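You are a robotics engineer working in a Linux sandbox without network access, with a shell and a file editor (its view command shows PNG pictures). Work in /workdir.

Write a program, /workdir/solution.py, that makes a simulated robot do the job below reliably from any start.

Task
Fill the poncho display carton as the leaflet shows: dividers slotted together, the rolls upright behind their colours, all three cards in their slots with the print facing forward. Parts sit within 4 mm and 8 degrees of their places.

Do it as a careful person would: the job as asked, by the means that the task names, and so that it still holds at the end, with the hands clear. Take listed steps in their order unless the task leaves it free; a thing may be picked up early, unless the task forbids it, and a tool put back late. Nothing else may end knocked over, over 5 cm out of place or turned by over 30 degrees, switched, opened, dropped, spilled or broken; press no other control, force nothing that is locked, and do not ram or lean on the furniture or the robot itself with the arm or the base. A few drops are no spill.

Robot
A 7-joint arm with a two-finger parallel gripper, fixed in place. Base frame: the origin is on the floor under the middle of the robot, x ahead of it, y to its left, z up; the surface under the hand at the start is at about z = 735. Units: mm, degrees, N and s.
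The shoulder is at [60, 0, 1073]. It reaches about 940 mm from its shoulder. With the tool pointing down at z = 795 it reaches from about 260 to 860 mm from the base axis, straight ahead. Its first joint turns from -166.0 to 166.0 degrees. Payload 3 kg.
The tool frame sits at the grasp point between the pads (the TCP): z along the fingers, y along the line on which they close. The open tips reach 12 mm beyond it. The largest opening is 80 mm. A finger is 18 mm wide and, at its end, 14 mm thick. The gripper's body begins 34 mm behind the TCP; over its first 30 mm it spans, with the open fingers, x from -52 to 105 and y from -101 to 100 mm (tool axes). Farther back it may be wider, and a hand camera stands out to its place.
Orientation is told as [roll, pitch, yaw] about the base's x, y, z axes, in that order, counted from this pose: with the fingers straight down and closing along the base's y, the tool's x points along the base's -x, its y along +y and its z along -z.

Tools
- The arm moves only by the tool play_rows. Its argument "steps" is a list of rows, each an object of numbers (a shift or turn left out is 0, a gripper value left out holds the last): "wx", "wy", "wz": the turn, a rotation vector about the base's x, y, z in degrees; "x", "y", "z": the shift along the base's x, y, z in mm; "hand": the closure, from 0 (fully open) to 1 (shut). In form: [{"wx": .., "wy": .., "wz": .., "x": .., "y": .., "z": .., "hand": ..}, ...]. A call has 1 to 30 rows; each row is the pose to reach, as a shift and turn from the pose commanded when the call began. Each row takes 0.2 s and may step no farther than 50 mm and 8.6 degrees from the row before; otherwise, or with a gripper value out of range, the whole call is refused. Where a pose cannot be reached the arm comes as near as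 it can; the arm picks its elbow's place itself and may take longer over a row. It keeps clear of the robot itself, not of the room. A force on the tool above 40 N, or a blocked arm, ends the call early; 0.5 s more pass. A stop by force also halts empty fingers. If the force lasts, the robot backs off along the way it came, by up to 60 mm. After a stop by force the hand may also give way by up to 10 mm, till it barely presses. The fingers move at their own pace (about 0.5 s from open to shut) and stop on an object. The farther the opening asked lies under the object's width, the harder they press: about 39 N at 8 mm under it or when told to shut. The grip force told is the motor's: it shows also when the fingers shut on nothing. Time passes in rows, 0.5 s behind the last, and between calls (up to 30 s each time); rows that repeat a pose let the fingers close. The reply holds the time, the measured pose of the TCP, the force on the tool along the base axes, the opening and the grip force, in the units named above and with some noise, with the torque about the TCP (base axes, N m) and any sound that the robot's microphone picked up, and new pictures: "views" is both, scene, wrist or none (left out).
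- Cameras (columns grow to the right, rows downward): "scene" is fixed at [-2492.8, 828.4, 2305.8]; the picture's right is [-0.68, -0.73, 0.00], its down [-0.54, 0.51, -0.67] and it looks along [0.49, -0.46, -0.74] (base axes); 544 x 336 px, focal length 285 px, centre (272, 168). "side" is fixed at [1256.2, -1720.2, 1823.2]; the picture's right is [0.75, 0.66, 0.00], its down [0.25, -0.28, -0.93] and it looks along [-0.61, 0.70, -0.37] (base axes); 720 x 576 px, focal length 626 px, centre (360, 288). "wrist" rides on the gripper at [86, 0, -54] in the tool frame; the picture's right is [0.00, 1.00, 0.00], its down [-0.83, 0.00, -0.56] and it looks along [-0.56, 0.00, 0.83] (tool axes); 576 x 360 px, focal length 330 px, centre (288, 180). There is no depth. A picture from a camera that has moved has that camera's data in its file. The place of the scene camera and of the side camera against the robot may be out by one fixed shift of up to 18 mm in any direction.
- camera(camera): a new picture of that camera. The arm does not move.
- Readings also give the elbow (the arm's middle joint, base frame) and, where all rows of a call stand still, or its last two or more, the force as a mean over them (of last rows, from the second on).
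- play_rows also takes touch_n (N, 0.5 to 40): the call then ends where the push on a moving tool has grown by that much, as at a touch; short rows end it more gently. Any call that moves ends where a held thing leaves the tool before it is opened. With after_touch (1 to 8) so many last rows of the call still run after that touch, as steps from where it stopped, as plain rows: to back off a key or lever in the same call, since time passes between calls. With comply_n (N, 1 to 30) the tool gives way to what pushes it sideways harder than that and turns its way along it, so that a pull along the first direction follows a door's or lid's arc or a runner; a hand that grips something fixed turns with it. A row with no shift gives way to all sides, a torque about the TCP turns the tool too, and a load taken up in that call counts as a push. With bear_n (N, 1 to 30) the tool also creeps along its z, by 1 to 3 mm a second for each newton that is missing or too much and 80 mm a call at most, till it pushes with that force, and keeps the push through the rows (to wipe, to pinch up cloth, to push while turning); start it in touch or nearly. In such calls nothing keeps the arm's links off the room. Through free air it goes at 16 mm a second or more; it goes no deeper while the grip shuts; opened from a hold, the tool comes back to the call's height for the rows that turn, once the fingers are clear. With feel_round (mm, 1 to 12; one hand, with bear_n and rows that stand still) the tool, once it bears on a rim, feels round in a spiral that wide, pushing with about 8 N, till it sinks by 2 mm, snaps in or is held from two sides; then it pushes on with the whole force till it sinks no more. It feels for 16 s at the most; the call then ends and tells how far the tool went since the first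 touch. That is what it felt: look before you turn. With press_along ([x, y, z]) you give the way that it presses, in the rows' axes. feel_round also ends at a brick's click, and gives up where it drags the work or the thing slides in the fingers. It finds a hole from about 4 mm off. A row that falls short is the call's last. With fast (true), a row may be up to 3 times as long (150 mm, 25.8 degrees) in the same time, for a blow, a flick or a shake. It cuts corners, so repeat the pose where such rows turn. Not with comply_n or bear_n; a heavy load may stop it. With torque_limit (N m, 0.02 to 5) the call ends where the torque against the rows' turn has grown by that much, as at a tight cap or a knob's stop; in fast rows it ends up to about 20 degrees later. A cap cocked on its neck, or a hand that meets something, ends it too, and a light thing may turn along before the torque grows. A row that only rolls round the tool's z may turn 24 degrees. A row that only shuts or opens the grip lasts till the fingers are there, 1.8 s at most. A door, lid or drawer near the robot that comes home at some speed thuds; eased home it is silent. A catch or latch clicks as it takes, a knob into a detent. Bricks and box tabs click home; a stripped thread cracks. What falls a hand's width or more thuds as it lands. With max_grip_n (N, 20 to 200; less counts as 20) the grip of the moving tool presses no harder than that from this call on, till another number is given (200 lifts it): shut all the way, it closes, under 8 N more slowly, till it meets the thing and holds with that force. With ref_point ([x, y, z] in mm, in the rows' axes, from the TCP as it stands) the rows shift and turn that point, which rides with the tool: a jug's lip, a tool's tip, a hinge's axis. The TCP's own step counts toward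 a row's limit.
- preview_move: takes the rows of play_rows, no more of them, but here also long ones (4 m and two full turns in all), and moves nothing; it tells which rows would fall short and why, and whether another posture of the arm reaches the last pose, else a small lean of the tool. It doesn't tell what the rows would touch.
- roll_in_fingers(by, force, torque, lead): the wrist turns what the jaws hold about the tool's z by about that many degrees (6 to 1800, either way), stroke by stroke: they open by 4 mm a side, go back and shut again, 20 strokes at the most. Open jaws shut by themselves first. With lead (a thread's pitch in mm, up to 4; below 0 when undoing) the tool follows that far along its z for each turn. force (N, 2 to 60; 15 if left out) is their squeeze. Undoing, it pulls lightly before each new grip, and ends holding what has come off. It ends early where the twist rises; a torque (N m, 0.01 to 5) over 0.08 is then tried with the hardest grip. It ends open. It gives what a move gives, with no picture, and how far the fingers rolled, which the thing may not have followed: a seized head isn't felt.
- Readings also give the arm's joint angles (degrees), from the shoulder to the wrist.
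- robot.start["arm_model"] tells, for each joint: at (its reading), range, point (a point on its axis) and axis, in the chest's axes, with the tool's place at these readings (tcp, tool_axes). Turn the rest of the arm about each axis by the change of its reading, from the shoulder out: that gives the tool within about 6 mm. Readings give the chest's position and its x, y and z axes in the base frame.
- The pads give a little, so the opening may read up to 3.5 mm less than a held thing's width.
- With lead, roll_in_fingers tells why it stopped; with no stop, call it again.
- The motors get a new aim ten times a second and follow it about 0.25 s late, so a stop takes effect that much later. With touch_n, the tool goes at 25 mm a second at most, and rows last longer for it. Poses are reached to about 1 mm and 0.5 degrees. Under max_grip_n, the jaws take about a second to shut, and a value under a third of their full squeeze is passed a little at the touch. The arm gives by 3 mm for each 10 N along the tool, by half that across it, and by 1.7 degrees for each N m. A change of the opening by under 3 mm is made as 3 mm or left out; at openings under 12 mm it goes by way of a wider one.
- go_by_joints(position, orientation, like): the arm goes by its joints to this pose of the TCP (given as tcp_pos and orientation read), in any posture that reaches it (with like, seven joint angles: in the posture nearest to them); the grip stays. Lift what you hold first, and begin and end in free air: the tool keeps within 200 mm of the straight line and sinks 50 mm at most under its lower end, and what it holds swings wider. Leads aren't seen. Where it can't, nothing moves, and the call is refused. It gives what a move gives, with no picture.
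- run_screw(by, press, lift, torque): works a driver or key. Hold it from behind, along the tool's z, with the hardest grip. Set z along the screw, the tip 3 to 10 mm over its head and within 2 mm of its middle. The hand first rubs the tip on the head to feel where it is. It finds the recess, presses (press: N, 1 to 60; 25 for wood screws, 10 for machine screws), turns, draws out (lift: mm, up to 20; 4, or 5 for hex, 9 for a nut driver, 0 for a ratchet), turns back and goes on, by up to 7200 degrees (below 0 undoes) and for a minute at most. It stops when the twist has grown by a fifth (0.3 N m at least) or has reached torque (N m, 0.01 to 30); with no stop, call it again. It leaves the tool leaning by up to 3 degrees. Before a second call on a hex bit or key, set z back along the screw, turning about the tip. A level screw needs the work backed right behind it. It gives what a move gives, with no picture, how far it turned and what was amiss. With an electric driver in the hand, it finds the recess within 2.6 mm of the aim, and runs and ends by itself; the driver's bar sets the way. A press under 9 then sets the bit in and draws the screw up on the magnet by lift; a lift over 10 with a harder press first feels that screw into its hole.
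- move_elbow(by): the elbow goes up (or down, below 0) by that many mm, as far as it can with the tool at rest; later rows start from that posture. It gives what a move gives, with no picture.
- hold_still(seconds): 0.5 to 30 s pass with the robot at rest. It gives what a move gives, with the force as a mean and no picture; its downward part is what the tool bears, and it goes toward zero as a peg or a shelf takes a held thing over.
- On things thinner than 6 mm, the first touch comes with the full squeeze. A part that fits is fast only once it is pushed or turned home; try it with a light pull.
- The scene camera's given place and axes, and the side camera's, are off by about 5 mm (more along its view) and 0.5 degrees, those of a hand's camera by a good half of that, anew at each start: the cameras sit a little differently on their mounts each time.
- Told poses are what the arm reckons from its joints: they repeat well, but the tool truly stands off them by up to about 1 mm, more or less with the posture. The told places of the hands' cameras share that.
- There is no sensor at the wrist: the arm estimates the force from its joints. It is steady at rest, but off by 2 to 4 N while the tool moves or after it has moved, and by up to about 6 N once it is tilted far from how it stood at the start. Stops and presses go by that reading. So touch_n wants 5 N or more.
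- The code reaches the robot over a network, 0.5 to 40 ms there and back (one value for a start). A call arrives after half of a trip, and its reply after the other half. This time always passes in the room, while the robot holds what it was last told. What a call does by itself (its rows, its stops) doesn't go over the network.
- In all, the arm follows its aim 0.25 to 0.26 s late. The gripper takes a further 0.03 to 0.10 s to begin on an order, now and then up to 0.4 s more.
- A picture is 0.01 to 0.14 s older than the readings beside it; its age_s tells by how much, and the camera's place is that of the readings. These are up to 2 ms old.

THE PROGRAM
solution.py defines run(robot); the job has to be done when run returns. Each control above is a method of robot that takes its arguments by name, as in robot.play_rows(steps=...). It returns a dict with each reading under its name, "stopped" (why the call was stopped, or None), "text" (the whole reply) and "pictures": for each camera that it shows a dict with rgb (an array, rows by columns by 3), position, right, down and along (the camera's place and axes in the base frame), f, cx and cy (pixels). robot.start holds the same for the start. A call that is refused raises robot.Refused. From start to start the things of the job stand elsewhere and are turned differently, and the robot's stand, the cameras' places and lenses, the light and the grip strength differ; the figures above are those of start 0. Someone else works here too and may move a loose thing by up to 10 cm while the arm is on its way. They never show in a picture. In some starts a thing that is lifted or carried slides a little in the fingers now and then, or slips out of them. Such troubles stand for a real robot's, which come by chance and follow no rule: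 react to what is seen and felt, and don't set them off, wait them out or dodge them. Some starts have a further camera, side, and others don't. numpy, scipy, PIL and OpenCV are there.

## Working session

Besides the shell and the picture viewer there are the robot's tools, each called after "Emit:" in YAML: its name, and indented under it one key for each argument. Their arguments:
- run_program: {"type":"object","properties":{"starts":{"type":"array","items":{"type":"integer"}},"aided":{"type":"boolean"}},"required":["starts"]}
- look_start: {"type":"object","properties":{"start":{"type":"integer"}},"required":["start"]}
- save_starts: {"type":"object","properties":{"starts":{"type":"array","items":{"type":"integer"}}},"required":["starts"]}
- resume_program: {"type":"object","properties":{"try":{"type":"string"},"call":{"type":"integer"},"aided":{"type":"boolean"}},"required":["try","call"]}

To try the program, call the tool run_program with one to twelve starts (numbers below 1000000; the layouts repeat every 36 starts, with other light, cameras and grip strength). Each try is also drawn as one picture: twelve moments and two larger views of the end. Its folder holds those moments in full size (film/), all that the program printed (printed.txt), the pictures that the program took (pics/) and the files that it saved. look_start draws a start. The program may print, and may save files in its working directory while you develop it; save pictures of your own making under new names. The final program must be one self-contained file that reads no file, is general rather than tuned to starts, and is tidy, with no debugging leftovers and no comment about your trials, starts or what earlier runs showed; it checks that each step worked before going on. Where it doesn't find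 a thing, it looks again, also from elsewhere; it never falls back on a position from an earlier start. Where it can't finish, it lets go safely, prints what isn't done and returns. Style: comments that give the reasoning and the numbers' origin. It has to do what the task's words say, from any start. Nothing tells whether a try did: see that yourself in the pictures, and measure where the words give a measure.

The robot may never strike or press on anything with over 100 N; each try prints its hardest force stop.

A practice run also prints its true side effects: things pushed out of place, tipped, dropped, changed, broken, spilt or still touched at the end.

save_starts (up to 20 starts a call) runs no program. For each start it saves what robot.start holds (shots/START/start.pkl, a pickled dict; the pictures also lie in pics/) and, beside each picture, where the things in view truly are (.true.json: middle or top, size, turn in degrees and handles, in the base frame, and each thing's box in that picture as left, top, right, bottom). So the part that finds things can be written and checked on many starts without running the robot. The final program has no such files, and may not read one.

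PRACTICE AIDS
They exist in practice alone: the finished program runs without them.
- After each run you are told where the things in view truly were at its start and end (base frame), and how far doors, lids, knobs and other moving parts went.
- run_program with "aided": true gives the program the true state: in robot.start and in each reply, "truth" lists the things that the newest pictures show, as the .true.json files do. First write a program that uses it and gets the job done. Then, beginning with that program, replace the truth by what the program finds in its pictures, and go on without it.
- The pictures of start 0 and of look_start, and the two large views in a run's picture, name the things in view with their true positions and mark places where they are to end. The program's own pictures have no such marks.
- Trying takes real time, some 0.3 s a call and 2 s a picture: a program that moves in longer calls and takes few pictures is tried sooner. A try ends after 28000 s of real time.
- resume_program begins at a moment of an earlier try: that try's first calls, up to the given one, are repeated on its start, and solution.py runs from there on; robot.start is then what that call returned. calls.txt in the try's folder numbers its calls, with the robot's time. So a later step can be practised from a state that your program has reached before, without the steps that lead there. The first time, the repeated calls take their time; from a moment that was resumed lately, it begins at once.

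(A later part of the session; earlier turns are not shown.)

```bash
cd /workdir; sed -n 1,420p src/c_job.py
```

```text
# ---------------------------------------------------------------- the job

def patch(half, low, high, middles=(0,), pitch=3.0):
    """A grid of points in a sheet's plane: from low to high, and `half` to each side of the middles."""
    return np.array([(0, middle + y, z) for middle in middles for y in np.linspace(-half, half, int(2 * half / pitch) + 1)
                     for z in np.linspace(low, high, int((high - low) / pitch) + 1)])


Sheet = namedtuple('Sheet', 'name length height tab depths stand rail seat holes ink')
LONG, SHORT = (221, 120, patch(1.5, 32, 52, (-53, 0, 53), 1.5)), (154, 140, patch(1.5, 4, 24, (-26.5, 26.5), 1.5))
DIVIDERS = [Sheet(name, length, 56, length, (20, 14), pose(-155 + 43.1 * k, 275), rail, pose(u, v, 4, rz=turn), holes, ())
            for k, (name, (length, rail, holes), u, v, turn) in enumerate((
                ('back long divider', LONG, 26.5, 0, 0), ('front long divider', LONG, -26.5, 0, 0),
                ('left short divider', SHORT, 0, 53, -90), ('middle short divider', SHORT, 0, 0, -90),
                ('right short divider', SHORT, 0, -53, -90)))]
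CARDS = [Sheet('header card', 220, 122, 160, (24, 18, 12), pose(116, 275), 120, pose(84, 0, 33),
               patch(10, 5, 25, (-95, 95)), patch(25, 85, 105)),
         Sheet('ONE SIZE card', 52, 66, 52, (8,), pose(69, 220), 40, pose(-84, -55, 33), (), patch(9, 42, 57)),
         Sheet('NEW card', 52, 66, 52, (8,), pose(69, 330), 40, pose(-84, 55, 33), (), patch(18, 42, 57))]
Cell = namedtuple('Cell', 'name colour place')
CELLS = [Cell(f'{row} {colour} roll', colour, (u, v, 4.0))
         for colour, v in zip(HUES, (79.5, 26.5, -26.5, -79.5))
         for row, u in (('back', 53.0), ('middle', 0.0), ('front', -53.0))]
ROLL_GRIP = 78.0
ROLL_OUTLINE = np.array([(radius * np.cos(angle), radius * np.sin(angle), z)
                         for radius, z in (*((23, z) for z in (0, 15, 30, 45, 60, 74, 87)), (15, 96), (5, 100))
                         for angle in np.radians(np.arange(0, 360, 15))])
RIM_OUTLINE = np.array([(u, side * 115, RIM) for side in (-1, 1) for u in range(-90, 91, 10)]
                       + [(side * 90, v, RIM) for side in (-1, 1) for v in range(-110, 111, 10)])
LEAFLET = np.array([(167 + 0.58 * z, v, z) for v in range(-210, 211, 15) for z in range(0, 200, 15)])
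SCOOPS = ((0, 16), (0, 26), (15, 16), (15, 26), (15, 50), (15, 80), (30, 26), (30, 50), (30, 80),
          (45, 30), (45, 42), (45, 54), (55, 36), (55, 56))
TRAVEL = 230.0
RAIL = 12.0
LANE = 180.0
FRONT_RAIL, BOARD_FRONT, BOARD_SIDE, TABLE_FRONT = -163.0, -185.0, 421.0, -225.0


def edge_of(sheet, height):
    return np.linspace((0, -sheet.length / 2, height), (0, sheet.length / 2, height), 23)


def face_of(sheet):
    face = patch(sheet.length / 2, 0, sheet.height, pitch=4)
    return face[(np.abs(face[:, 1]) <= sheet.tab / 2) | (face[:, 2] >= 30)]


def sides_of(sheet):
    """A frame in the middle of each edge, with z pointing outward, and the edge's length."""
    shoulder = 30 * (sheet.tab < sheet.length)
    return [(pose(z=sheet.height), sheet.length), (pose(rx=180), sheet.tab),
            *((pose(0, way * sheet.length / 2, (sheet.height + shoulder) / 2, rx=-90 * way), sheet.height - shoulder)
              for way in (-1, 1))]


def heights_over(sheet, foot, points):
    """How high the points within a lying sheet's outline stand over its underside."""
    x, y, z = apply(inverse(foot), points).T
    inside = (np.abs(y) < sheet.length / 2 - 3) & (np.abs(z - sheet.height / 2) < sheet.height / 2 - 3)
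    return x[inside] * np.sign(foot[2, 0]) + THICKNESS / 2


def bite(sheet, grip):
    """The share of a pad's face that lies on the sheet."""
    _, y, z = apply(grip @ pose(rz=90), patch(9, -8, 12, pitch=2)).T
    return np.mean((np.abs(y) < np.where(z > 30, sheet.length, sheet.tab) / 2) & (z > 0) & (z < sheet.height))


def ways_to_stand(sheet):
    """The ways in which a sheet can go into its stand, with the regrips that each leaves to do."""
    for quarters, turn in product((0, 1, -1, 2), (0, 180)):
        foot = (pose(z=(sheet.length if quarters % 2 else sheet.height) / 2, rx=90 * quarters, rz=turn)
                @ pose(z=-sheet.height / 2))
        yield max(abs(quarters), turn > 0 and 'card' in sheet.name), foot


def scoop(foot, grip, face, wedge, opening):
    """The tool poses and openings that lead to a grip on a sheet whose underside is hard to get at.

    The hand comes in steeper than the sheet by the wedge angle. The lower finger passes under the near
    edge and swings it up about the far one until the sheet lies along the fingers. The jaws close as fast
    as the edge rises and pinch it while it is still askew, before it can slide off the finger.
    Each stage is the tool's pose, the opening there, and whether the jaws are to pinch.
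    """
    seen = apply(inverse(grip), face)
    near, far = seen[np.abs(seen[:, 0]) < 11, 2].min(), seen[:, 2].max()
    up = np.sign((foot @ grip)[2, 1])
    for part in np.linspace(0, 1, 7):
        swung, askew = wedge * part, wedge * (1 - part)
        pinched = THICKNESS + (12 - near) * np.tan(np.radians(askew))
        width = min(opening - 2 * (far - near) * np.sin(np.radians(swung)), opening * (1 - part))
        width = max(width, pinched) if part else opening
        aside = up * (width - (THICKNESS if part else 12)) / 2 * (wedge > 0)
        yield (foot @ grip @ pose(z=far, rx=up * swung) @ pose(z=near - far, rx=up * askew) @ pose(0, aside, -near),
               width, width <= max(pinched, 12))


def pushing_hands():
    """Poses of the shut hand that push along x with a fingertip's lowest edge at the origin; each with its ease."""
    for aside, ahead, yaw in product((0, -10, 10, -20, 20, -35, 35), (0, 15, 30), (0, 90, 180, 270)):
        front, flank = (14, 9) if yaw % 180 else (9, 14)
        yield (1 - (abs(aside) + ahead) / 200,
               pose(rx=aside, ry=ahead) @ pose(-front, np.sign(aside) * flank, 12, rz=yaw) @ DOWN)


class Job:
    def __init__(self, robot):
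        self.arm = Arm(robot)
        self.carton = None
        self.mat = None
        self.rolls = []
        self.fallen = []
        self.tints = {}
        self.rng = np.random.default_rng(0)
        self.mishaps = 0
        self.held = None
        self.tried = []
        self.done = []
        self.travel = TRAVEL

    # ------------------------------------------------------------ getting about

    def at_travel_height(self, tool):
        """The pose lifted for travel. A hand that points ahead has to dip, or the wrist can't follow."""
        axis = np.cross(tool[:3, 2], (0, 0, -1))
        lean = np.degrees(np.arccos(np.clip(-tool[2, 2], -1, 1)))
        options = []
        for dip in np.arange(0, max(lean - 31, 1), 5):
            dipped = tool.copy()
            dipped[:3, :3] = Rotation.from_rotvec(dip * unit(axis + 1e-9), degrees=True).as_matrix() @ tool[:3, :3]
            height = self.carton[2, 3] + self.travel + 3.5 * dip
            options.append(within_reach(raised(dipped, max(0.0, height - tool[2, 3]))))
        return next(filter(reachable, options), options[0])

    def move(self, *path, **options):
        if not self.arm.move(*path, **options):
            raise Trouble(f'the arm was {self.arm.stopped}')

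    def go(self, tool):
        """Up, across and down to a pose in free air."""
        arm = self.arm
        if arm.aim[2, 3] < self.carton[2, 3] + self.travel - 15:
            self.move(self.at_travel_height(arm.aim))
        high = self.at_travel_height(tool)
        if not arm.swing(high):
            raise Trouble(f'the arm was {arm.stopped}')
        if tool[2, 3] < high[2, 3] - 1:
            self.move(tool, touch_n=15)

    def look_at(self, frame, point, yaw, distance, pitch=0.0):
        self.go(looking_at(apply(frame, point), heading(frame) + yaw, distance, pitch))
        return self.arm.look()

    def roll_outlines(self, but=None):
        places = ([roll.place for roll in self.rolls if roll is not but]
                  + [apply(self.carton, cell.place) for cell in CELLS if cell.name in self.done])
        return ([place + ROLL_OUTLINE for place in places]
                + [apply(foot, ROLL_OUTLINE) for foot in self.fallen if foot is not but])

    def obstacles(self, but=None):
        return np.vstack([apply(self.mat, LEAFLET), apply(self.carton, RIM_OUTLINE), *self.roll_outlines(but)])

    def panels(self, but=None):
        """The carton's walls, the stands' rails and the sheets, each as foot frame, length and height."""
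        panels = ([(self.carton @ pose(u), 230, RIM) for u in (-90, -79, 79, 90)]
                  + [(self.carton @ pose(0, v, rz=90), 180, RIM) for v in (-113, 113)]
                  + [(self.mat @ pose(BOARD_FRONT, z=-TABLE_TO_MAT), 2 * BOARD_SIDE, TABLE_TO_MAT),
                     (self.mat @ pose(TABLE_FRONT, z=-TABLE_TO_MAT - 30), 1000, 30)])
        for sheet in DIVIDERS + CARDS:
            panels += [(self.mat @ sheet.stand @ pose(u), sheet.rail, RAIL) for u in (-8, 8)]
            if sheet is not but:
                foot = self.carton @ sheet.seat if sheet.name in self.done else self.mat @ sheet.stand
                panels.append((foot, sheet.length, sheet.height))
        return panels

    def clutter(self, but=None):
        """Points on all that a hand may meet when it comes in low."""
        return np.vstack([self.obstacles(but), *(apply(foot, patch(length / 2, height % 11, height, pitch=11))
                                                 for foot, length, height in self.panels(but))])

    def room(self, tool, opening, clutter):
        """How far the hand stays from the clutter, the board and the table; 0 out of reach."""
        u, v, z = apply(inverse(self.mat), hand_corners(tool, opening)).T
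        off_board = np.max([z, BOARD_FRONT - u, np.abs(v) - BOARD_SIDE], 0)
        off_ground = np.minimum(off_board, np.maximum(z + TABLE_TO_MAT, TABLE_FRONT - u)).min()
        return min(off_ground, room_for(tool, opening, clutter)) if off_ground > 0 and reachable(tool) else 0.0

    def free_spot(self, footprint, grip, opening, but=None):
        """A frame on the mat, near the robot, with room for a held thing and for the hand."""
        clutter = self.clutter(but)
        on_plan = cKDTree(clutter[:, :2])
        places = [(u, v, turn) for u in range(-145, 110, 25) for v in range(-375, 200, 25) for turn in range(-180, 180, 30)]
        for u, v, turn in sorted(places, key=lambda p: np.linalg.norm(apply(self.mat, (*p[:2], 0))) + abs(p[2])):
            spot, on_mat = self.mat @ pose(u, v, rz=turn), apply(pose(u, v, rz=turn), footprint)
            if (-175 < on_mat[:, 0].min() and on_mat[:, 0].max() < 130 and on_mat[:, 1].min() > -400
                    and on_plan.query(apply(spot, footprint)[:, :2])[0].min() > 24
                    and self.room(spot @ grip, opening, clutter) > 6 and reachable(raised(spot @ grip, 45))):
                return spot
        raise Trouble('there is no room on the mat')

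    def let_go(self, opening):
        self.arm.set_jaws(opening)
        self.move(within_reach(raised(self.arm.aim, 40)), step=12)
        self.travel = TRAVEL

    # ------------------------------------------------------------ the carton and the mat

    def find_carton(self):
        arm, rim_z = self.arm, 735.0 + TABLE_TO_MAT + RIM
        azimuth = np.degrees(np.arctan2(arm.tool[1, 3], arm.tool[0, 3]))
        for turn in (0, 30, -30, 60, -60, None):
            view = arm.look()
            carton, agree = fit_edges(view, spot_carton(view, rim_z)[1], RIM_EDGES, (5.0, 2.0), True)
            log('spot', agree)
            if agree >= 16:
                self.carton = carton
                return
            if turn is not None:
                arm.swing(looking_at(apply(pose(rz=azimuth + turn), [610, 0, rim_z]), azimuth + turn, 460, 10))
        raise Trouble('the carton was not found')

    def calibrate(self):
        for _ in range(3):
            self.find_carton()
            views, cartons = [], []
            for point, yaw, distance, pitch in (((0, 0), -60, 280, 0), ((0, 90), 0, 300, 0), ((0, -90), 0, 300, 0),
                                                ((-110, 0), 90, 300, 0), ((50, 0), 90, 300, 0), ((0, 0), 90, 270, 30),
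                                                ((0, 0), 180, 280, 0), ((0, 0), 180, 260, 20)):
                view = self.look_at(self.carton, (*point, RIM), yaw, distance, pitch)
                carton, agree = fit_edges(view, self.carton, RIM_EDGES, (8.0, 3.0, 1.5), True)
                if agree >= 12:
                    views.append(view)
                    cartons.append(carton)
            if len(views) >= 6:
                mount, carton, error = fit_mount(views, cartons)
                log('cal', len(views), error, mount[:3, 3], carton[:3, 3], heading(carton))
                if error < 0.4:
                    self.arm.mount, self.carton = mount, carton
                    return
        raise Trouble('the views of the carton do not agree')

    def follow_carton(self, view, guess):
        carton, agree = fit_edges(view, guess, RIM_EDGES, (4.0, 1.5))
        log('track', agree, (inverse(self.carton) @ carton)[:2, 3], heading(inverse(self.carton) @ carton))
        if agree >= 8:
            self.carton = carton
        return agree >= 8

    def check_carton(self, yaw):
        for _ in range(2):
            for distance, pitch in ((300, 0), (400, 25)):
                if self.follow_carton(self.look_at(self.carton, (0, 0, RIM), yaw, distance, pitch), self.carton):
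                    return
            for side in (0, 60, -60):
                view = self.look_at(self.carton, (0, side, RIM), yaw, 450, 25)
                if self.follow_carton(view, spot_carton(view, self.carton[2, 3] + RIM)[1]):
                    log('CARTON MOVED')
                    break
        raise Trouble('the carton was not found')

    def find_mat(self, guess):
        """Measure the mat by its front and left edges; gives the picture, which shows the stands."""
        waiting = [sheet for sheet in DIVIDERS + CARDS if sheet.name not in self.done]
        grid = shift_grid(120, 120, 2.0)

        def match(view, mat):
            shift, clarity = peak(grid, sum(outline_score(view, mat @ sheet.stand, sheet, grid, 2.0, False)
                                            for sheet in waiting))
            return clarity, mat @ pose(*shift)

        self.arm.set_jaws(80)
        for pitch in (0, 10, 20):
            view = self.look_at(guess, (-50, 275, 56), 0, 335, pitch / 2)
            mat, agree = fit_edges(view, guess, MAT_EDGES, (12.0, 2.0))
            log('rack', (inverse(guess) @ mat)[:3, 3], agree)
            if agree >= 10:
                self.mat = mat
                return view
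            view = self.look_at(guess, (-40, 275, 56), 0, 450, pitch)
            guess = max((match(view, guess @ pose(rz=turn)) for turn in range(-20, 21, 2)), key=first)[1]
        raise Trouble('the stands were not found')

    def learn_tints(self, view):
        for sheet in DIVIDERS + CARDS:
            face = patch(0.4 * sheet.length, 0.6 * sheet.height, 0.9 * sheet.height)
            self.tints[sheet.name] = np.nanmedian(tint_of(view.colours(apply(self.mat @ sheet.stand, face))), 0)

    # ------------------------------------------------------------ dividers and cards

    def see_sheet(self, sheet, foot, reach):
        """Where along the frame's y the sheet stands upright; None if it does not."""
        self.arm.set_jaws(80)
        for distance, pitch in ((260, 0), (300, 12)):
            view = self.look_at(foot, (0, 0, sheet.height), 0, distance, pitch)
            grid = shift_grid(3 + sheet.height / 15, reach, 0.4)
            shift, clarity = peak(grid, outline_score(view, foot, sheet, grid, 1.0))
            log('sheet', sheet.name.replace(' ', '_'), shift, clarity)
            if clarity > 0.28:
                return foot @ pose(0, shift[1])
        return None

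    def plan_grip(self, sheet, foot):
        """The grip nearest to the middle and to upright that reaches both the stand and the slot."""
        seat, obstacles = self.carton @ sheet.seat, self.obstacles()
        leans = (-3.5,) if sheet is DIVIDERS[-1] else (0.0, -2.5)
        options = [(tilt + shift / 3 - lean - depth / 2 + (side < 0), tilt, shift, lean, depth, side)
                   for tilt in range(0, 48, 3) for shift in range(0, sheet.length // 2 - 12, 6)
                   for lean in leans for depth in sheet.depths for side in (90, -90)]
        for _, tilt, shift, lean, depth, side in sorted(options):
            grip = pose(0, -shift, sheet.height - depth, rx=tilt) @ pose(rz=side) @ DOWN
            leaning = foot @ pose(ry=lean)
            tools = leaning @ grip, raised(seat @ grip, 24)
            if (all(reachable(raised(tool, up)) for tool in tools for up in (0, 25))
                    and all(room_for(tool, 3, obstacles) > 2 for tool in tools)
                    and room_for(grip, 20, edge_of(sheet, sheet.height)) > 3):
                log('grip', sheet.name, tilt, side, lean, shift, depth)
                return grip, leaning, side
        raise Trouble(f'the {sheet.name} is out of reach')

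    def take_sheet(self, sheet, foot):
        arm = self.arm
        grip, foot, side = self.plan_grip(sheet, foot)
        tool = foot @ grip
        arm.set_jaws(18 + sheet.height / 5 if 'card' in sheet.name else 22)
        aside = pose(*(foot[:3, 0] * (-15 if sheet is DIVIDERS[-1] else 0)))
        above = tool @ pose(z=-46)
        self.go(within_reach(aside @ tool @ pose(z=-70)))
        self.move(aside @ above, above, tool, touch_n=8)
        if not arm.grasp(THICKNESS, 40):
            raise Trouble(f'the fingers missed the {sheet.name}')
        arm.look()  # dev
        shift, turn = difference(grip, inverse(foot) @ arm.tool)
        grip = pose(0, *(grip[1:3, 3] + shift[1:]), rx=turn[0]) @ pose(*-grip[:3, 3]) @ grip
        self.travel = TRAVEL + sheet.height / 3
        self.held = sheet, grip
        self.move(foot @ pose(z=16) @ inverse(foot) @ tool, step=6)
        self.move(within_reach(aside @ foot @ pose(z=40) @ inverse(foot) @ tool), step=15)
        return grip, side

    def level_on_mat(self, sheet, grip):
        """Stand the held sheet on the mat, which squares it up in the fingers and shows how far it has slid."""
        standing = self.free_spot(edge_of(sheet, 0), grip, 3, sheet) @ grip
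        self.go(raised(standing, 45))
        self.arm.move(raised(standing, -12), step=3, touch_n=12)
        slid = (self.arm.tool - standing)[2, 3]
        log('levelled', slid)
        self.held = sheet, raised(grip, slid)
        return self.held[1]

    def enter_slot(self, sheet, grip, across, aside):
        """One attempt to lower the sheet into its slot; gives how far the hand stopped over its seat."""
        arm, seat = self.arm, self.carton @ sheet.seat
        slot_depth, corner = RIM - sheet.seat[2, 3], pose(0, -sheet.tab / 2)
        tip, inward = np.degrees(min(14 / sheet.tab, 0.12)), min(3.0, sheet.tab / 50)

        def at(height, along, tip=0.0):
            return (seat @ pose(across, aside + along, slot_depth) @ corner @ pose(rx=tip) @ inverse(corner)
                    @ pose(z=height) @ grip)

        seated, obstacles = at(-slot_depth, -0.7), self.obstacles()
        lowest = next((up for up in range(-6, 24) if room_for(raised(seated, up), 14, obstacles) > 2), 24)
        deepest = lowest - slot_depth
        self.go(at(60, inward, tip))
        self.move(at(35, inward, tip))
        arm.look()  # dev
        entered = arm.move(at(-4, inward, tip), at(-4, -1.5, tip), at(max(-16, deepest), -1.0, tip),
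                           at(max(-22, deepest), -0.7), step=3, touch_n=8)
        if entered and deepest < -22:
            arm.move(raised(seated, lowest), step=4, touch_n=9)
        short = (arm.tool - seated)[2, 3]
        log('seated', sheet.name.replace(' ', '_'), across, lowest, entered, short, apply(inverse(seat) @ arm.tool @ inverse(grip), (0, 0, 0)))
        arm.look()  # dev
        if entered and short < max(lowest + 3, 12):
            return short
        log('MISSED')
        self.move(raised(arm.aim, slot_depth + 30 - short), step=8)
        return None

    def insert_sheet(self, sheet, grip, side):
        for across, aside in ((0, 0), (0, 0), (-0.6, -1.5), (0.6, 1.5), (0, -2.5), (-1.2, 0), (1.2, 0), (0, 2.5),
                              (-0.6, 1.5), (0.6, -1.5), (-1.8, 0), (1.8, 0)):
            self.check_carton(wrap(side + heading(sheet.seat), 45))
            short = self.enter_slot(sheet, grip, across, aside)
            if short is not None:
                return short
            grip = self.level_on_mat(sheet, grip)
        raise Trouble(f'the {sheet.name} does not go into its slot')

    def press_home(self, sheet):
        """Press on the sheet's top with the fingertips; gives how high it stands over its seat."""
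        arm, top = self.arm, self.carton @ sheet.seat @ pose(z=sheet.height + 12)
        touching = top @ (pose(7, rz=90) if 'short' in sheet.name else pose()) @ DOWN
        arm.set_jaws(0, 20)
        self.go(within_reach(raised(touching, 32)))
        arm.move(raised(touching, 32), raised(touching, -6), step=3, touch_n=7)
        high = (arm.tool - touching)[2, 3]
        log('pressed', high)
        self.move(within_reach(raised(touching, 35)))
        return high

    def fit_sheet(self, sheet, foot):
        for _ in range(3):
            high = self.insert_sheet(sheet, *self.take_sheet(sheet, foot))
            self.let_go(14)
            if abs(high) > 1.5:
                high = self.press_home(sheet)
            if abs(high) < 3.0:
                return
            log('NOT HOME')
            foot = raised(self.carton @ sheet.seat, high)
        raise Trouble(f'the {sheet.name} does not go home')

    # ------------------------------------------------------------ rolls

    def survey_rolls(self):
        """Find the rolls that stand on the mat. Two pictures must agree, or a cap at another height could mislead."""
        self.arm.set_jaws(80)
        missing = sum(cell.name not in self.done for cell in CELLS)
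```

```bash
cd /workdir; sed -n 420,524p src/c_job.py; cat src/b_find.py src/b2_fallen.py
```

```text
        missing = sum(cell.name not in self.done for cell in CELLS)
        views, sightings = [], []
        for point, yaw, distance, pitch in (((-30, -270), 0, 350, 12), ((-30, -240), 90, 430, 25),
                                            ((-30, -60), 0, 430, 20), ((-30, 0), 90, 430, 25)):
            views.append(self.look_at(self.mat, (*point, ROLL_HEIGHT), yaw, distance, pitch))
            sightings += find_rolls(views[-1], self.mat @ pose(-20, -130), 260, 380)
            self.rolls = []
            for roll in sightings:
                u, v, _ = apply(inverse(self.carton), roll.place)
                known = any(np.linalg.norm(roll.place - other.place) < 30 for other in self.rolls)
                if not known and (abs(u) > 90 or abs(v) > 115) and sum(roll_shows(view, roll) for view in views) > 1:
                    self.rolls.append(roll)
                    self.tints.setdefault(roll.colour, roll.tint)
            log('rolls', len(self.rolls), 'filled', 12 - missing) if len(views) > 1 else 0
            if len(self.rolls) >= missing:
                return

    def filled_cells(self):
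        """The cells in which an upright roll of the right colour is seen."""
        self.arm.set_jaws(80)
        rolls = []
        for yaw, distance, pitch in ((90, 330, 25), (0, 380, 25)):
            view = self.look_at(self.carton, (0, 0, RIM), yaw, distance, pitch)
            self.follow_carton(view, self.carton)
            rolls += find_rolls(view, self.carton @ pose(z=4), 70, 95)
            seen = [cell.name for cell in CELLS
                    if any(roll.colour == cell.colour and np.linalg.norm(roll.place - apply(self.carton, cell.place)) < 10
                           for roll in rolls)]
            log('cells', len(seen))
            if len(seen) == len(CELLS):
                break
        return seen

    def roll_grip(self, roll):
        """The most upright grip for a roll that is within reach and leaves the hand room."""
        obstacles = self.obstacles(but=roll)
        for lean in sorted(range(-36, 37, 4), key=abs):
            options = []
            for yaw in range(-135, 225, 15):
                tool = (pose(*roll.place, rz=heading(self.mat) + yaw)
                        @ pose(z=ROLL_GRIP + min(abs(lean) / 3, 5), ry=lean) @ DOWN)
                if reachable(tool) and reachable(raised(tool, 30)):
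                    room = room_for(tool, 60, obstacles)
                    if room > 2:
                        options.append((min(room, 8) - abs(yaw - 45) / 90, yaw, tool))
            if options:
                return max(options)[2], lean
        return None, None

    def take_roll(self, colour):
        """Pick up a roll of that colour. Gives the tool's pose against the roll's foot."""
        arm = self.arm
        options = [(roll, *self.roll_grip(roll)) for roll in self.rolls if roll.colour == colour]
        options = [option for option in options if option[1] is not None]
        if not options:
            raise Trouble(f'no {colour} roll stands within reach')
        roll, tool, lean = min(options, key=lambda option: (abs(option[2]), np.linalg.norm(option[0].place)))
        arm.set_jaws(60)
        self.go(within_reach(tool @ pose(z=-85)))
        view = arm.look()
        near = [seen.place for seen in find_rolls(view, pose(*roll.place), 8, 8) if seen.colour == colour]
        place = near[0] if near else roll.place
        if np.linalg.norm(place - roll.place) > 4 or not (near or roll_shows(view, roll)):
            raise Trouble(f'the {colour} roll has been moved')
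        log('roll', colour, lean, place - roll.place)
        tool = pose(*(place - roll.place)) @ tool
        self.move(tool @ pose(z=-42))
        self.move(tool, touch_n=8)
        if not arm.grasp(2 * ROLL_RADIUS, 25):
            raise Trouble(f'the fingers missed the {colour} roll')
        self.rolls = [other for other in self.rolls if other is not roll]
        self.held = None, inverse(pose(*place, rz=heading(self.mat))) @ tool
        self.move(raised(tool, 30), step=15)
        return self.held[1], lean

    def set_roll_down(self, grip):
        standing = self.free_spot(ROLL_OUTLINE[:24], grip, 60) @ grip
        self.go(raised(standing, 30))
        self.arm.move(raised(standing, -12), step=4, touch_n=9)
        log('set down', (self.arm.tool - standing)[2, 3])
        self.let_go(60)

    def fit_roll(self, cell):
        arm = self.arm
        for _ in range(3):
            grip, lean = self.take_roll(cell.colour)
            if not lean:
                break
            self.set_roll_down(grip)
            self.survey_rolls()
        else:
            raise Trouble(f'the {cell.name} cannot be taken from above')
        for _ in range(3):
            self.check_carton(45)
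            seated = self.carton @ pose(*cell.place, rz=45) @ pose(z=ROLL_GRIP) @ DOWN
            self.move(raised(seated, 125), raised(seated, 78))
            arm.look()  # dev
            touched = not arm.move(raised(seated, -5), touch_n=9, step=6)
            short = (arm.tool - seated)[2, 3]
            log('placed', cell.colour, touched, short)
            if short < 20:
                return self.let_go(54)
            log('MISSED')
        raise Trouble(f'the {cell.name} does not go into its cell')



# ---------------------------------------------------------------- rolls

ROLL_RADIUS, ROLL_HEIGHT, CAP_HEIGHT = 23.0, 100.0, 97.8
HUES = {'yellow': (47, 17), 'red': (357, 20), 'blue': (220, 30), 'green': (125, 45)}
Roll = namedtuple('Roll', 'colour place tint')


def colour_name(rgb):
    hue = cv2.cvtColor(np.float32([[rgb]]), cv2.COLOR_RGB2HSV)[0, 0, 0]
    return next((name for name, (middle, spread) in HUES.items() if abs(wrap(hue - middle)) < spread), None)


def tint_of(rgb):
    """A colour without its brightness."""
    level = rgb.mean(-1, keepdims=True)
    return (rgb - level) / (level + 3)


def find_rolls(view, ground, half_x, half_y):
    """The rolls that stand upright on the ground frame's x-y plane, told by their black caps."""
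    frame = ground @ pose(z=CAP_HEIGHT)
    colours, x, y = view.plan(frame, half_x + 14, half_y + 14, 1.0)
    chroma = np.nan_to_num(np.ptp(colours, axis=2))
    angles = np.radians(np.arange(0, 360, 30))
    circle = np.c_[np.cos(angles), np.sin(angles)]
    ring = np.sort([shifted(chroma, *(10.0 * way)) for way in circle], axis=0)[2]
    score = cv2.blur((ring - cv2.blur(chroma, (5, 5))) / (ring + 30), (3, 3))
    rolls = []
    while score.max() > 0.3:
        row, column = np.unravel_index(score.argmax(), score.shape)
        cv2.circle(score, (int(column), int(row)), 15, 0, -1)
        middle = np.array([x[row], y[column], 0.0])
        spokes = np.c_[circle, np.zeros(len(circle))]
        round_cap = np.nan_to_num(view.colours(apply(frame, middle + 10.0 * spokes)))
        names = [colour_name(rgb) for rgb in round_cap]
        colour = max(HUES, key=names.count)
        if names.count(colour) < 10:
            continue
        radii = np.arange(1.5, 10.5, 0.1)
        for _ in range(2):
            level = np.nan_to_num(view.colours(apply(frame, middle + spokes[:, None] * radii[:, None])).max(2))
            half = (level[:, :5].mean(1) + level[:, -5:].mean(1)) / 2
            edge = radii[0] + 0.1 * (level < half[:, None]).sum(1)
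            middle = middle + 2 * (edge[:, None] * spokes).mean(0)
        dark = level[:, 0].mean() < 0.7 * np.median(level[:, -1])
        if dark and 4.2 < edge.mean() < 7.5 and edge.std() < 1.0:
            rolls.append(Roll(colour, apply(ground, middle), np.median(tint_of(round_cap), 0)))
    return rolls


def roll_shows(view, roll):
    """Whether the cap and the colour round it lie where they should; this also works at a flat angle."""
    sideways = 11.0 * unit(np.cross(roll.place - view.camera[:3, 3], (0, 0, 1)))
    cap, *beside = np.nan_to_num(view.colours(roll.place + [0, 0, CAP_HEIGHT] + np.outer((0, -1, 1), sideways)))
    return all(colour_name(rgb) == roll.colour and np.ptp(cap) < 0.5 * np.ptp(rgb) for rgb in beside)


# ---------------------------------------------------------------- dividers and cards

THICKNESS = 3.0


def outline_score(view, foot, sheet, shifts, gap, leaning=True):
    """How clearly the ends and the top edge of an upright sheet show, for each shift (x, y, 0) of it.

    The sheet stands along the frame's y with its foot's middle at the origin, and is seen from -x.
    Colours are compared `gap` mm to either side of each edge. With `leaning`, the shift along x
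    is that of the top alone.
    """
    def contrast(points, across):
        share = np.ones_like(points)
        if leaning:
            share[:, 0] = points[:, 2] / sheet.height
        spots = shifts[..., None, :] * share + points
        inner, outer = (np.log(view.colours(apply(foot, spots + way * gap * np.array(across))) + 10)
                        for way in (-1, 1))
        return np.nan_to_num(np.abs(inner - outer).max(-1)).clip(0, 0.6).mean(-1)

    heights = (6.0, 26.0) if sheet.tab < sheet.length else (sheet.height - 22, sheet.height - 3)
    score = 1.0
    for side in (-1, 1):
        end, corner = side * sheet.tab / 2, side * sheet.length / 2
        score = score * contrast(np.linspace(*((-THICKNESS / 2, end, z) for z in heights), 8), (0, side, 0))
        score = score * contrast(np.linspace(*((THICKNESS / 2, part * corner, sheet.height)
                                               for part in (0.4, 0.9)), 8), (1, 0, 0))
    return score ** 0.25


def shift_grid(half_x, half_y, pitch):
    x, y = (np.arange(-half, half + pitch / 2, pitch) for half in (half_x, half_y))
    return np.stack([*np.meshgrid(x, y, indexing='ij'), np.zeros((len(x), len(y)))], -1)


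def peak(grid, score):
    """The middle of the highest hill of a score over a grid, and its height."""
    top = np.unravel_index(score.argmax(), score.shape)
    weight = np.maximum(score - 0.8 * score[top], 0) * (np.linalg.norm(grid - grid[top], axis=-1) < 3.0) + 1e-12
    return (grid * weight[..., None]).sum((0, 1)) / weight.sum(), score[top]


# ---------------------------------------------------------------- things that have fallen
# A guess is a frame in the thing's middle, with y along its length; for a sheet, x is its normal.

def look_up(view, image, middles, axes, points):
    """The image's values at points given along each guess's axes; NaN outside the picture."""
    turn = view.camera[:3, :3].astype(np.float32)
    seen = np.float32(points) @ (np.float32(axes) @ turn) + np.float32(middles - view.camera[:3, 3])[:, None] @ turn
    pixels = seen[..., :2] * (view.focal / np.maximum(seen[..., 2:], 1)) + view.centre
    return cv2.remap(image, np.float32(pixels), None, cv2.INTER_LINEAR,
                     borderMode=cv2.BORDER_CONSTANT, borderValue=(np.nan,) * 4)


def scatter(rng, places, length, width):
    """Guesses in the mat frame at places on its plan: flat, steep, sloping or on end, on whatever may bear them."""
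    count = len(places)
    lean = rng.choice((0, 0, 45, 90, 90, 135), count) + rng.normal(0, 14, count)
    slope = rng.normal(0, rng.choice((4, 20), count)) + 90 * (rng.random(count) < 0.06)
    turn = rng.choice((0, 180), count) + rng.normal(0, rng.choice((5, 90), count))
    guesses = pose(*places.T, rx=slope, rz=turn) @ pose(ry=lean)
    guesses[:, 2, 3] = np.abs(guesses[:, 2, 1:3]) @ (length, width) / 2 + rng.choice((0, 0, 0, 10, 10, 10, 62, 62, 100), count)
    return guesses


def vary(rng, guesses, amounts):
    """The guesses, moved at random: most along their length and about it, which shows least."""
    steps = rng.normal(size=(len(guesses), 6)) * (0.6, 1.2, 0.6, 0.5, 1.5, 0.5)
    return guesses @ pose(*(steps.T * amounts))


def climb(rng, score, guesses, gaps):
    """Breed the best guesses, judged ever more finely; gives the winner and its score."""
    def rate(guesses, gap):
        return np.concatenate([score(guesses[index:index + 5000], gap) for index in range(0, len(guesses), 5000)])

    for stage, gap in enumerate(gaps):
        guesses = guesses[np.argsort(-rate(guesses, gap))]
        niches = np.round(guesses[:, :3, 1:] * (2, 2, 1 / 15)).astype(int)
        guesses = guesses[np.sort(np.unique(niches, axis=0, return_index=True)[1])[:max(20, 2500 >> stage)]]
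        for _ in range(5 + 2 * stage):
            trials = vary(rng, np.repeat(guesses, 16, 0), np.tile(np.linspace(0, gap, 16), len(guesses)))
            scores = rate(trials, gap).reshape(-1, 16)
            guesses = trials[16 * np.arange(len(guesses)) + scores.argmax(1)]
    return guesses[scores.max(1).argmax()], scores.max()


def likeness(view, tint):
    """How well each pixel's tint agrees, from 0 to 1."""
    off = np.linalg.norm(tint_of(view.rgb) - tint, axis=2) / max(np.linalg.norm(tint), 0.3)
    return np.float32(2.4 - 4 * off).clip(0, 1)


def sheet_score(views, sheet, tints, panels):
    images = []
    for view in views:
        unexplained = np.ones(view.rgb.shape[:2], np.uint8)
        cv2.polylines(unexplained, np.int32(np.round(view.project(panels))), True, 0)
        images.append(np.dstack([np.log(view.rgb[..., (RED, BLUE)] + 10), cv2.distanceTransform(unexplained, cv2.DIST_L2, 3).clip(0, 50),
                                 np.max([likeness(view, tint) for tint in tints], 0)]))
    half = np.array([sheet.length, sheet.height]) / 2
    face = np.array([(x * sheet.tab / 2, y * half[1], 0) for x in (-0.8, -0.4, 0, 0.4, 0.8) for y in (-0.6, 0, 0.6)])

    def score(guesses, gap):
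        middles, axes = guesses[:, :3, 3], guesses[:, :3, [1, 2, 0]].transpose(0, 2, 1)
        count = 4 if gap > 6 else 8
        spread = (np.arange(count) + 0.5) / count * 2 - 1
        total = 1.0
        for out, way in ((1, -1), (1, 1), (0, -1), (0, 1)):
            along, outward, length = axes[:, 1 - out], way * axes[:, out], half[1 - out]
            centres = middles + half[out] * outward
            if sheet.tab < sheet.length and (out, way) == (1, -1):
                length = sheet.tab / 2
            elif sheet.tab < sheet.length and out == 0:
                centres, length = centres + 15 * along, length - 15
            points = [(length * part, step, 0) for step in (-gap, gap) for part in spread]
            found, weights = 0.0, 0.7
            for view, image in zip(views, images):
                across = np.cross(along, view.camera[:3, 3] - centres)
                across /= np.linalg.norm(across, axis=1, keepdims=True)
                opening, thick = (across * outward).sum(1), THICKNESS * np.abs((across * axes[:, 2]).sum(1))
                across *= np.sign(opening)[:, None]
                inner, outer = np.split(look_up(view, image, centres + across * thick[:, None] / 2,
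                                                np.stack([along, across, outward], 1), points), 2, 1)
                fresh = ((inner[..., 2] + outer[..., 2] - 2 * gap - 2) / 3).clip(0.35, 1)
                edge = fresh * inner[..., 3] * (np.abs(inner - outer)[..., :2].mean(-1) / 0.2).clip(0, 1)
                weight = ((np.abs(opening) * half[out] + thick) / (3 * gap + 4)).clip(0, 1)
                found = found + weight * np.nan_to_num(edge).mean(1)
                weights = weights + weight * np.isfinite(edge).mean(1)
            total = total * (0.1 + found / weights)
        alike = np.stack([look_up(view, image, middles, axes, face)[..., 3] for view, image in zip(views, images)])
        alike = np.nansum(alike, (0, 2)) / (np.isfinite(alike).sum((0, 2)) + 1)
        return total ** 0.25 * np.minimum(alike / 0.7, 1) ** 2
    return score


def right_way_round(views, sheet, middle):
    """Of the four ways in which a sheet fits its outline, the foot frame whose holes and print are seen best."""
    def evidence(foot, view):
        sight = unit(apply(inverse(foot), view.camera[:3, 3]) - (0, 0, sheet.height / 2))[0]
        plain = np.median(np.log(view.colours(apply(foot, patch(sheet.tab / 2 - 4, 6, sheet.height - 4))) + 10), 0)

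        def oddness(points):
            return np.abs(np.log(view.colours(apply(foot, points)) + 10) - plain).mean(1).clip(0, 0.5).mean()

        holes = oddness(sheet.holes) if len(sheet.holes) else 0.0
        ink = oddness(sheet.ink) - 0.06 if len(sheet.ink) and sight < 0 else 0.0
        return np.nan_to_num(sight ** 2 * (holes + ink))

    feet = [middle @ pose(rx=over, rz=turn) @ pose(z=-sheet.height / 2) for over in (0, 180) for turn in (0, 180)]
    log('WAYS', np.array([sum(evidence(foot, view) for view in views) for foot in feet]))
    return max(feet, key=lambda foot: sum(evidence(foot, view) for view in views))


def roll_patches(gap):
    """Patches of points (along, across, toward the camera) on a roll and round it, each with the share of colour due."""
    def skin(heights, inset=gap):
        return [(z - 50, (ROLL_RADIUS - inset) * np.sin(angle), (ROLL_RADIUS - inset) * np.cos(angle))
                for z in heights for angle in np.radians((-80, -40, 0, 40, 80))]

    round_it = [(z - 50, side * (ROLL_RADIUS + gap), 0) for z in (10, 68, 80) for side in (-1, 1)]
    ends = [(-50 - gap, 0, 23 + gap), (-50 - gap, 0, -23 - gap), (50 + gap, 0, 0)]
    return skin((1 + gap, 18 - gap)), skin((59 + gap, 87 - gap)), skin((19 + gap, 57 - gap), 0), round_it + ends


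def roll_score(views, tint, known):
    masks = []
    for view in views:
        mask = likeness(view, tint)
        for outline in known:
            cv2.fillConvexPoly(mask, cv2.convexHull(np.int32(np.round(view.project(outline)))), np.nan)
        masks.append(mask)

    def score(guesses, gap):
        patches = roll_patches(gap)
        member = np.repeat(np.eye(4), [len(patch) for patch in patches], 0)
        middles, along = guesses[:, :3, 3], guesses[:, :3, 1]
        right, seen = 0.0, 4.0
        for view, mask in zip(views, masks):
            across = np.cross(view.camera[:3, 3] - middles, along)
            across /= np.linalg.norm(across, axis=1, keepdims=True)
            found = look_up(view, mask, middles, np.stack([along, across, np.cross(along, across)], 1), np.vstack(patches))
            right = right + np.nan_to_num(np.abs(found - member[:, 2:].sum(1))) @ member
            seen = seen + np.isfinite(found) @ member
        return (right / seen).prod(1)
    return score
```

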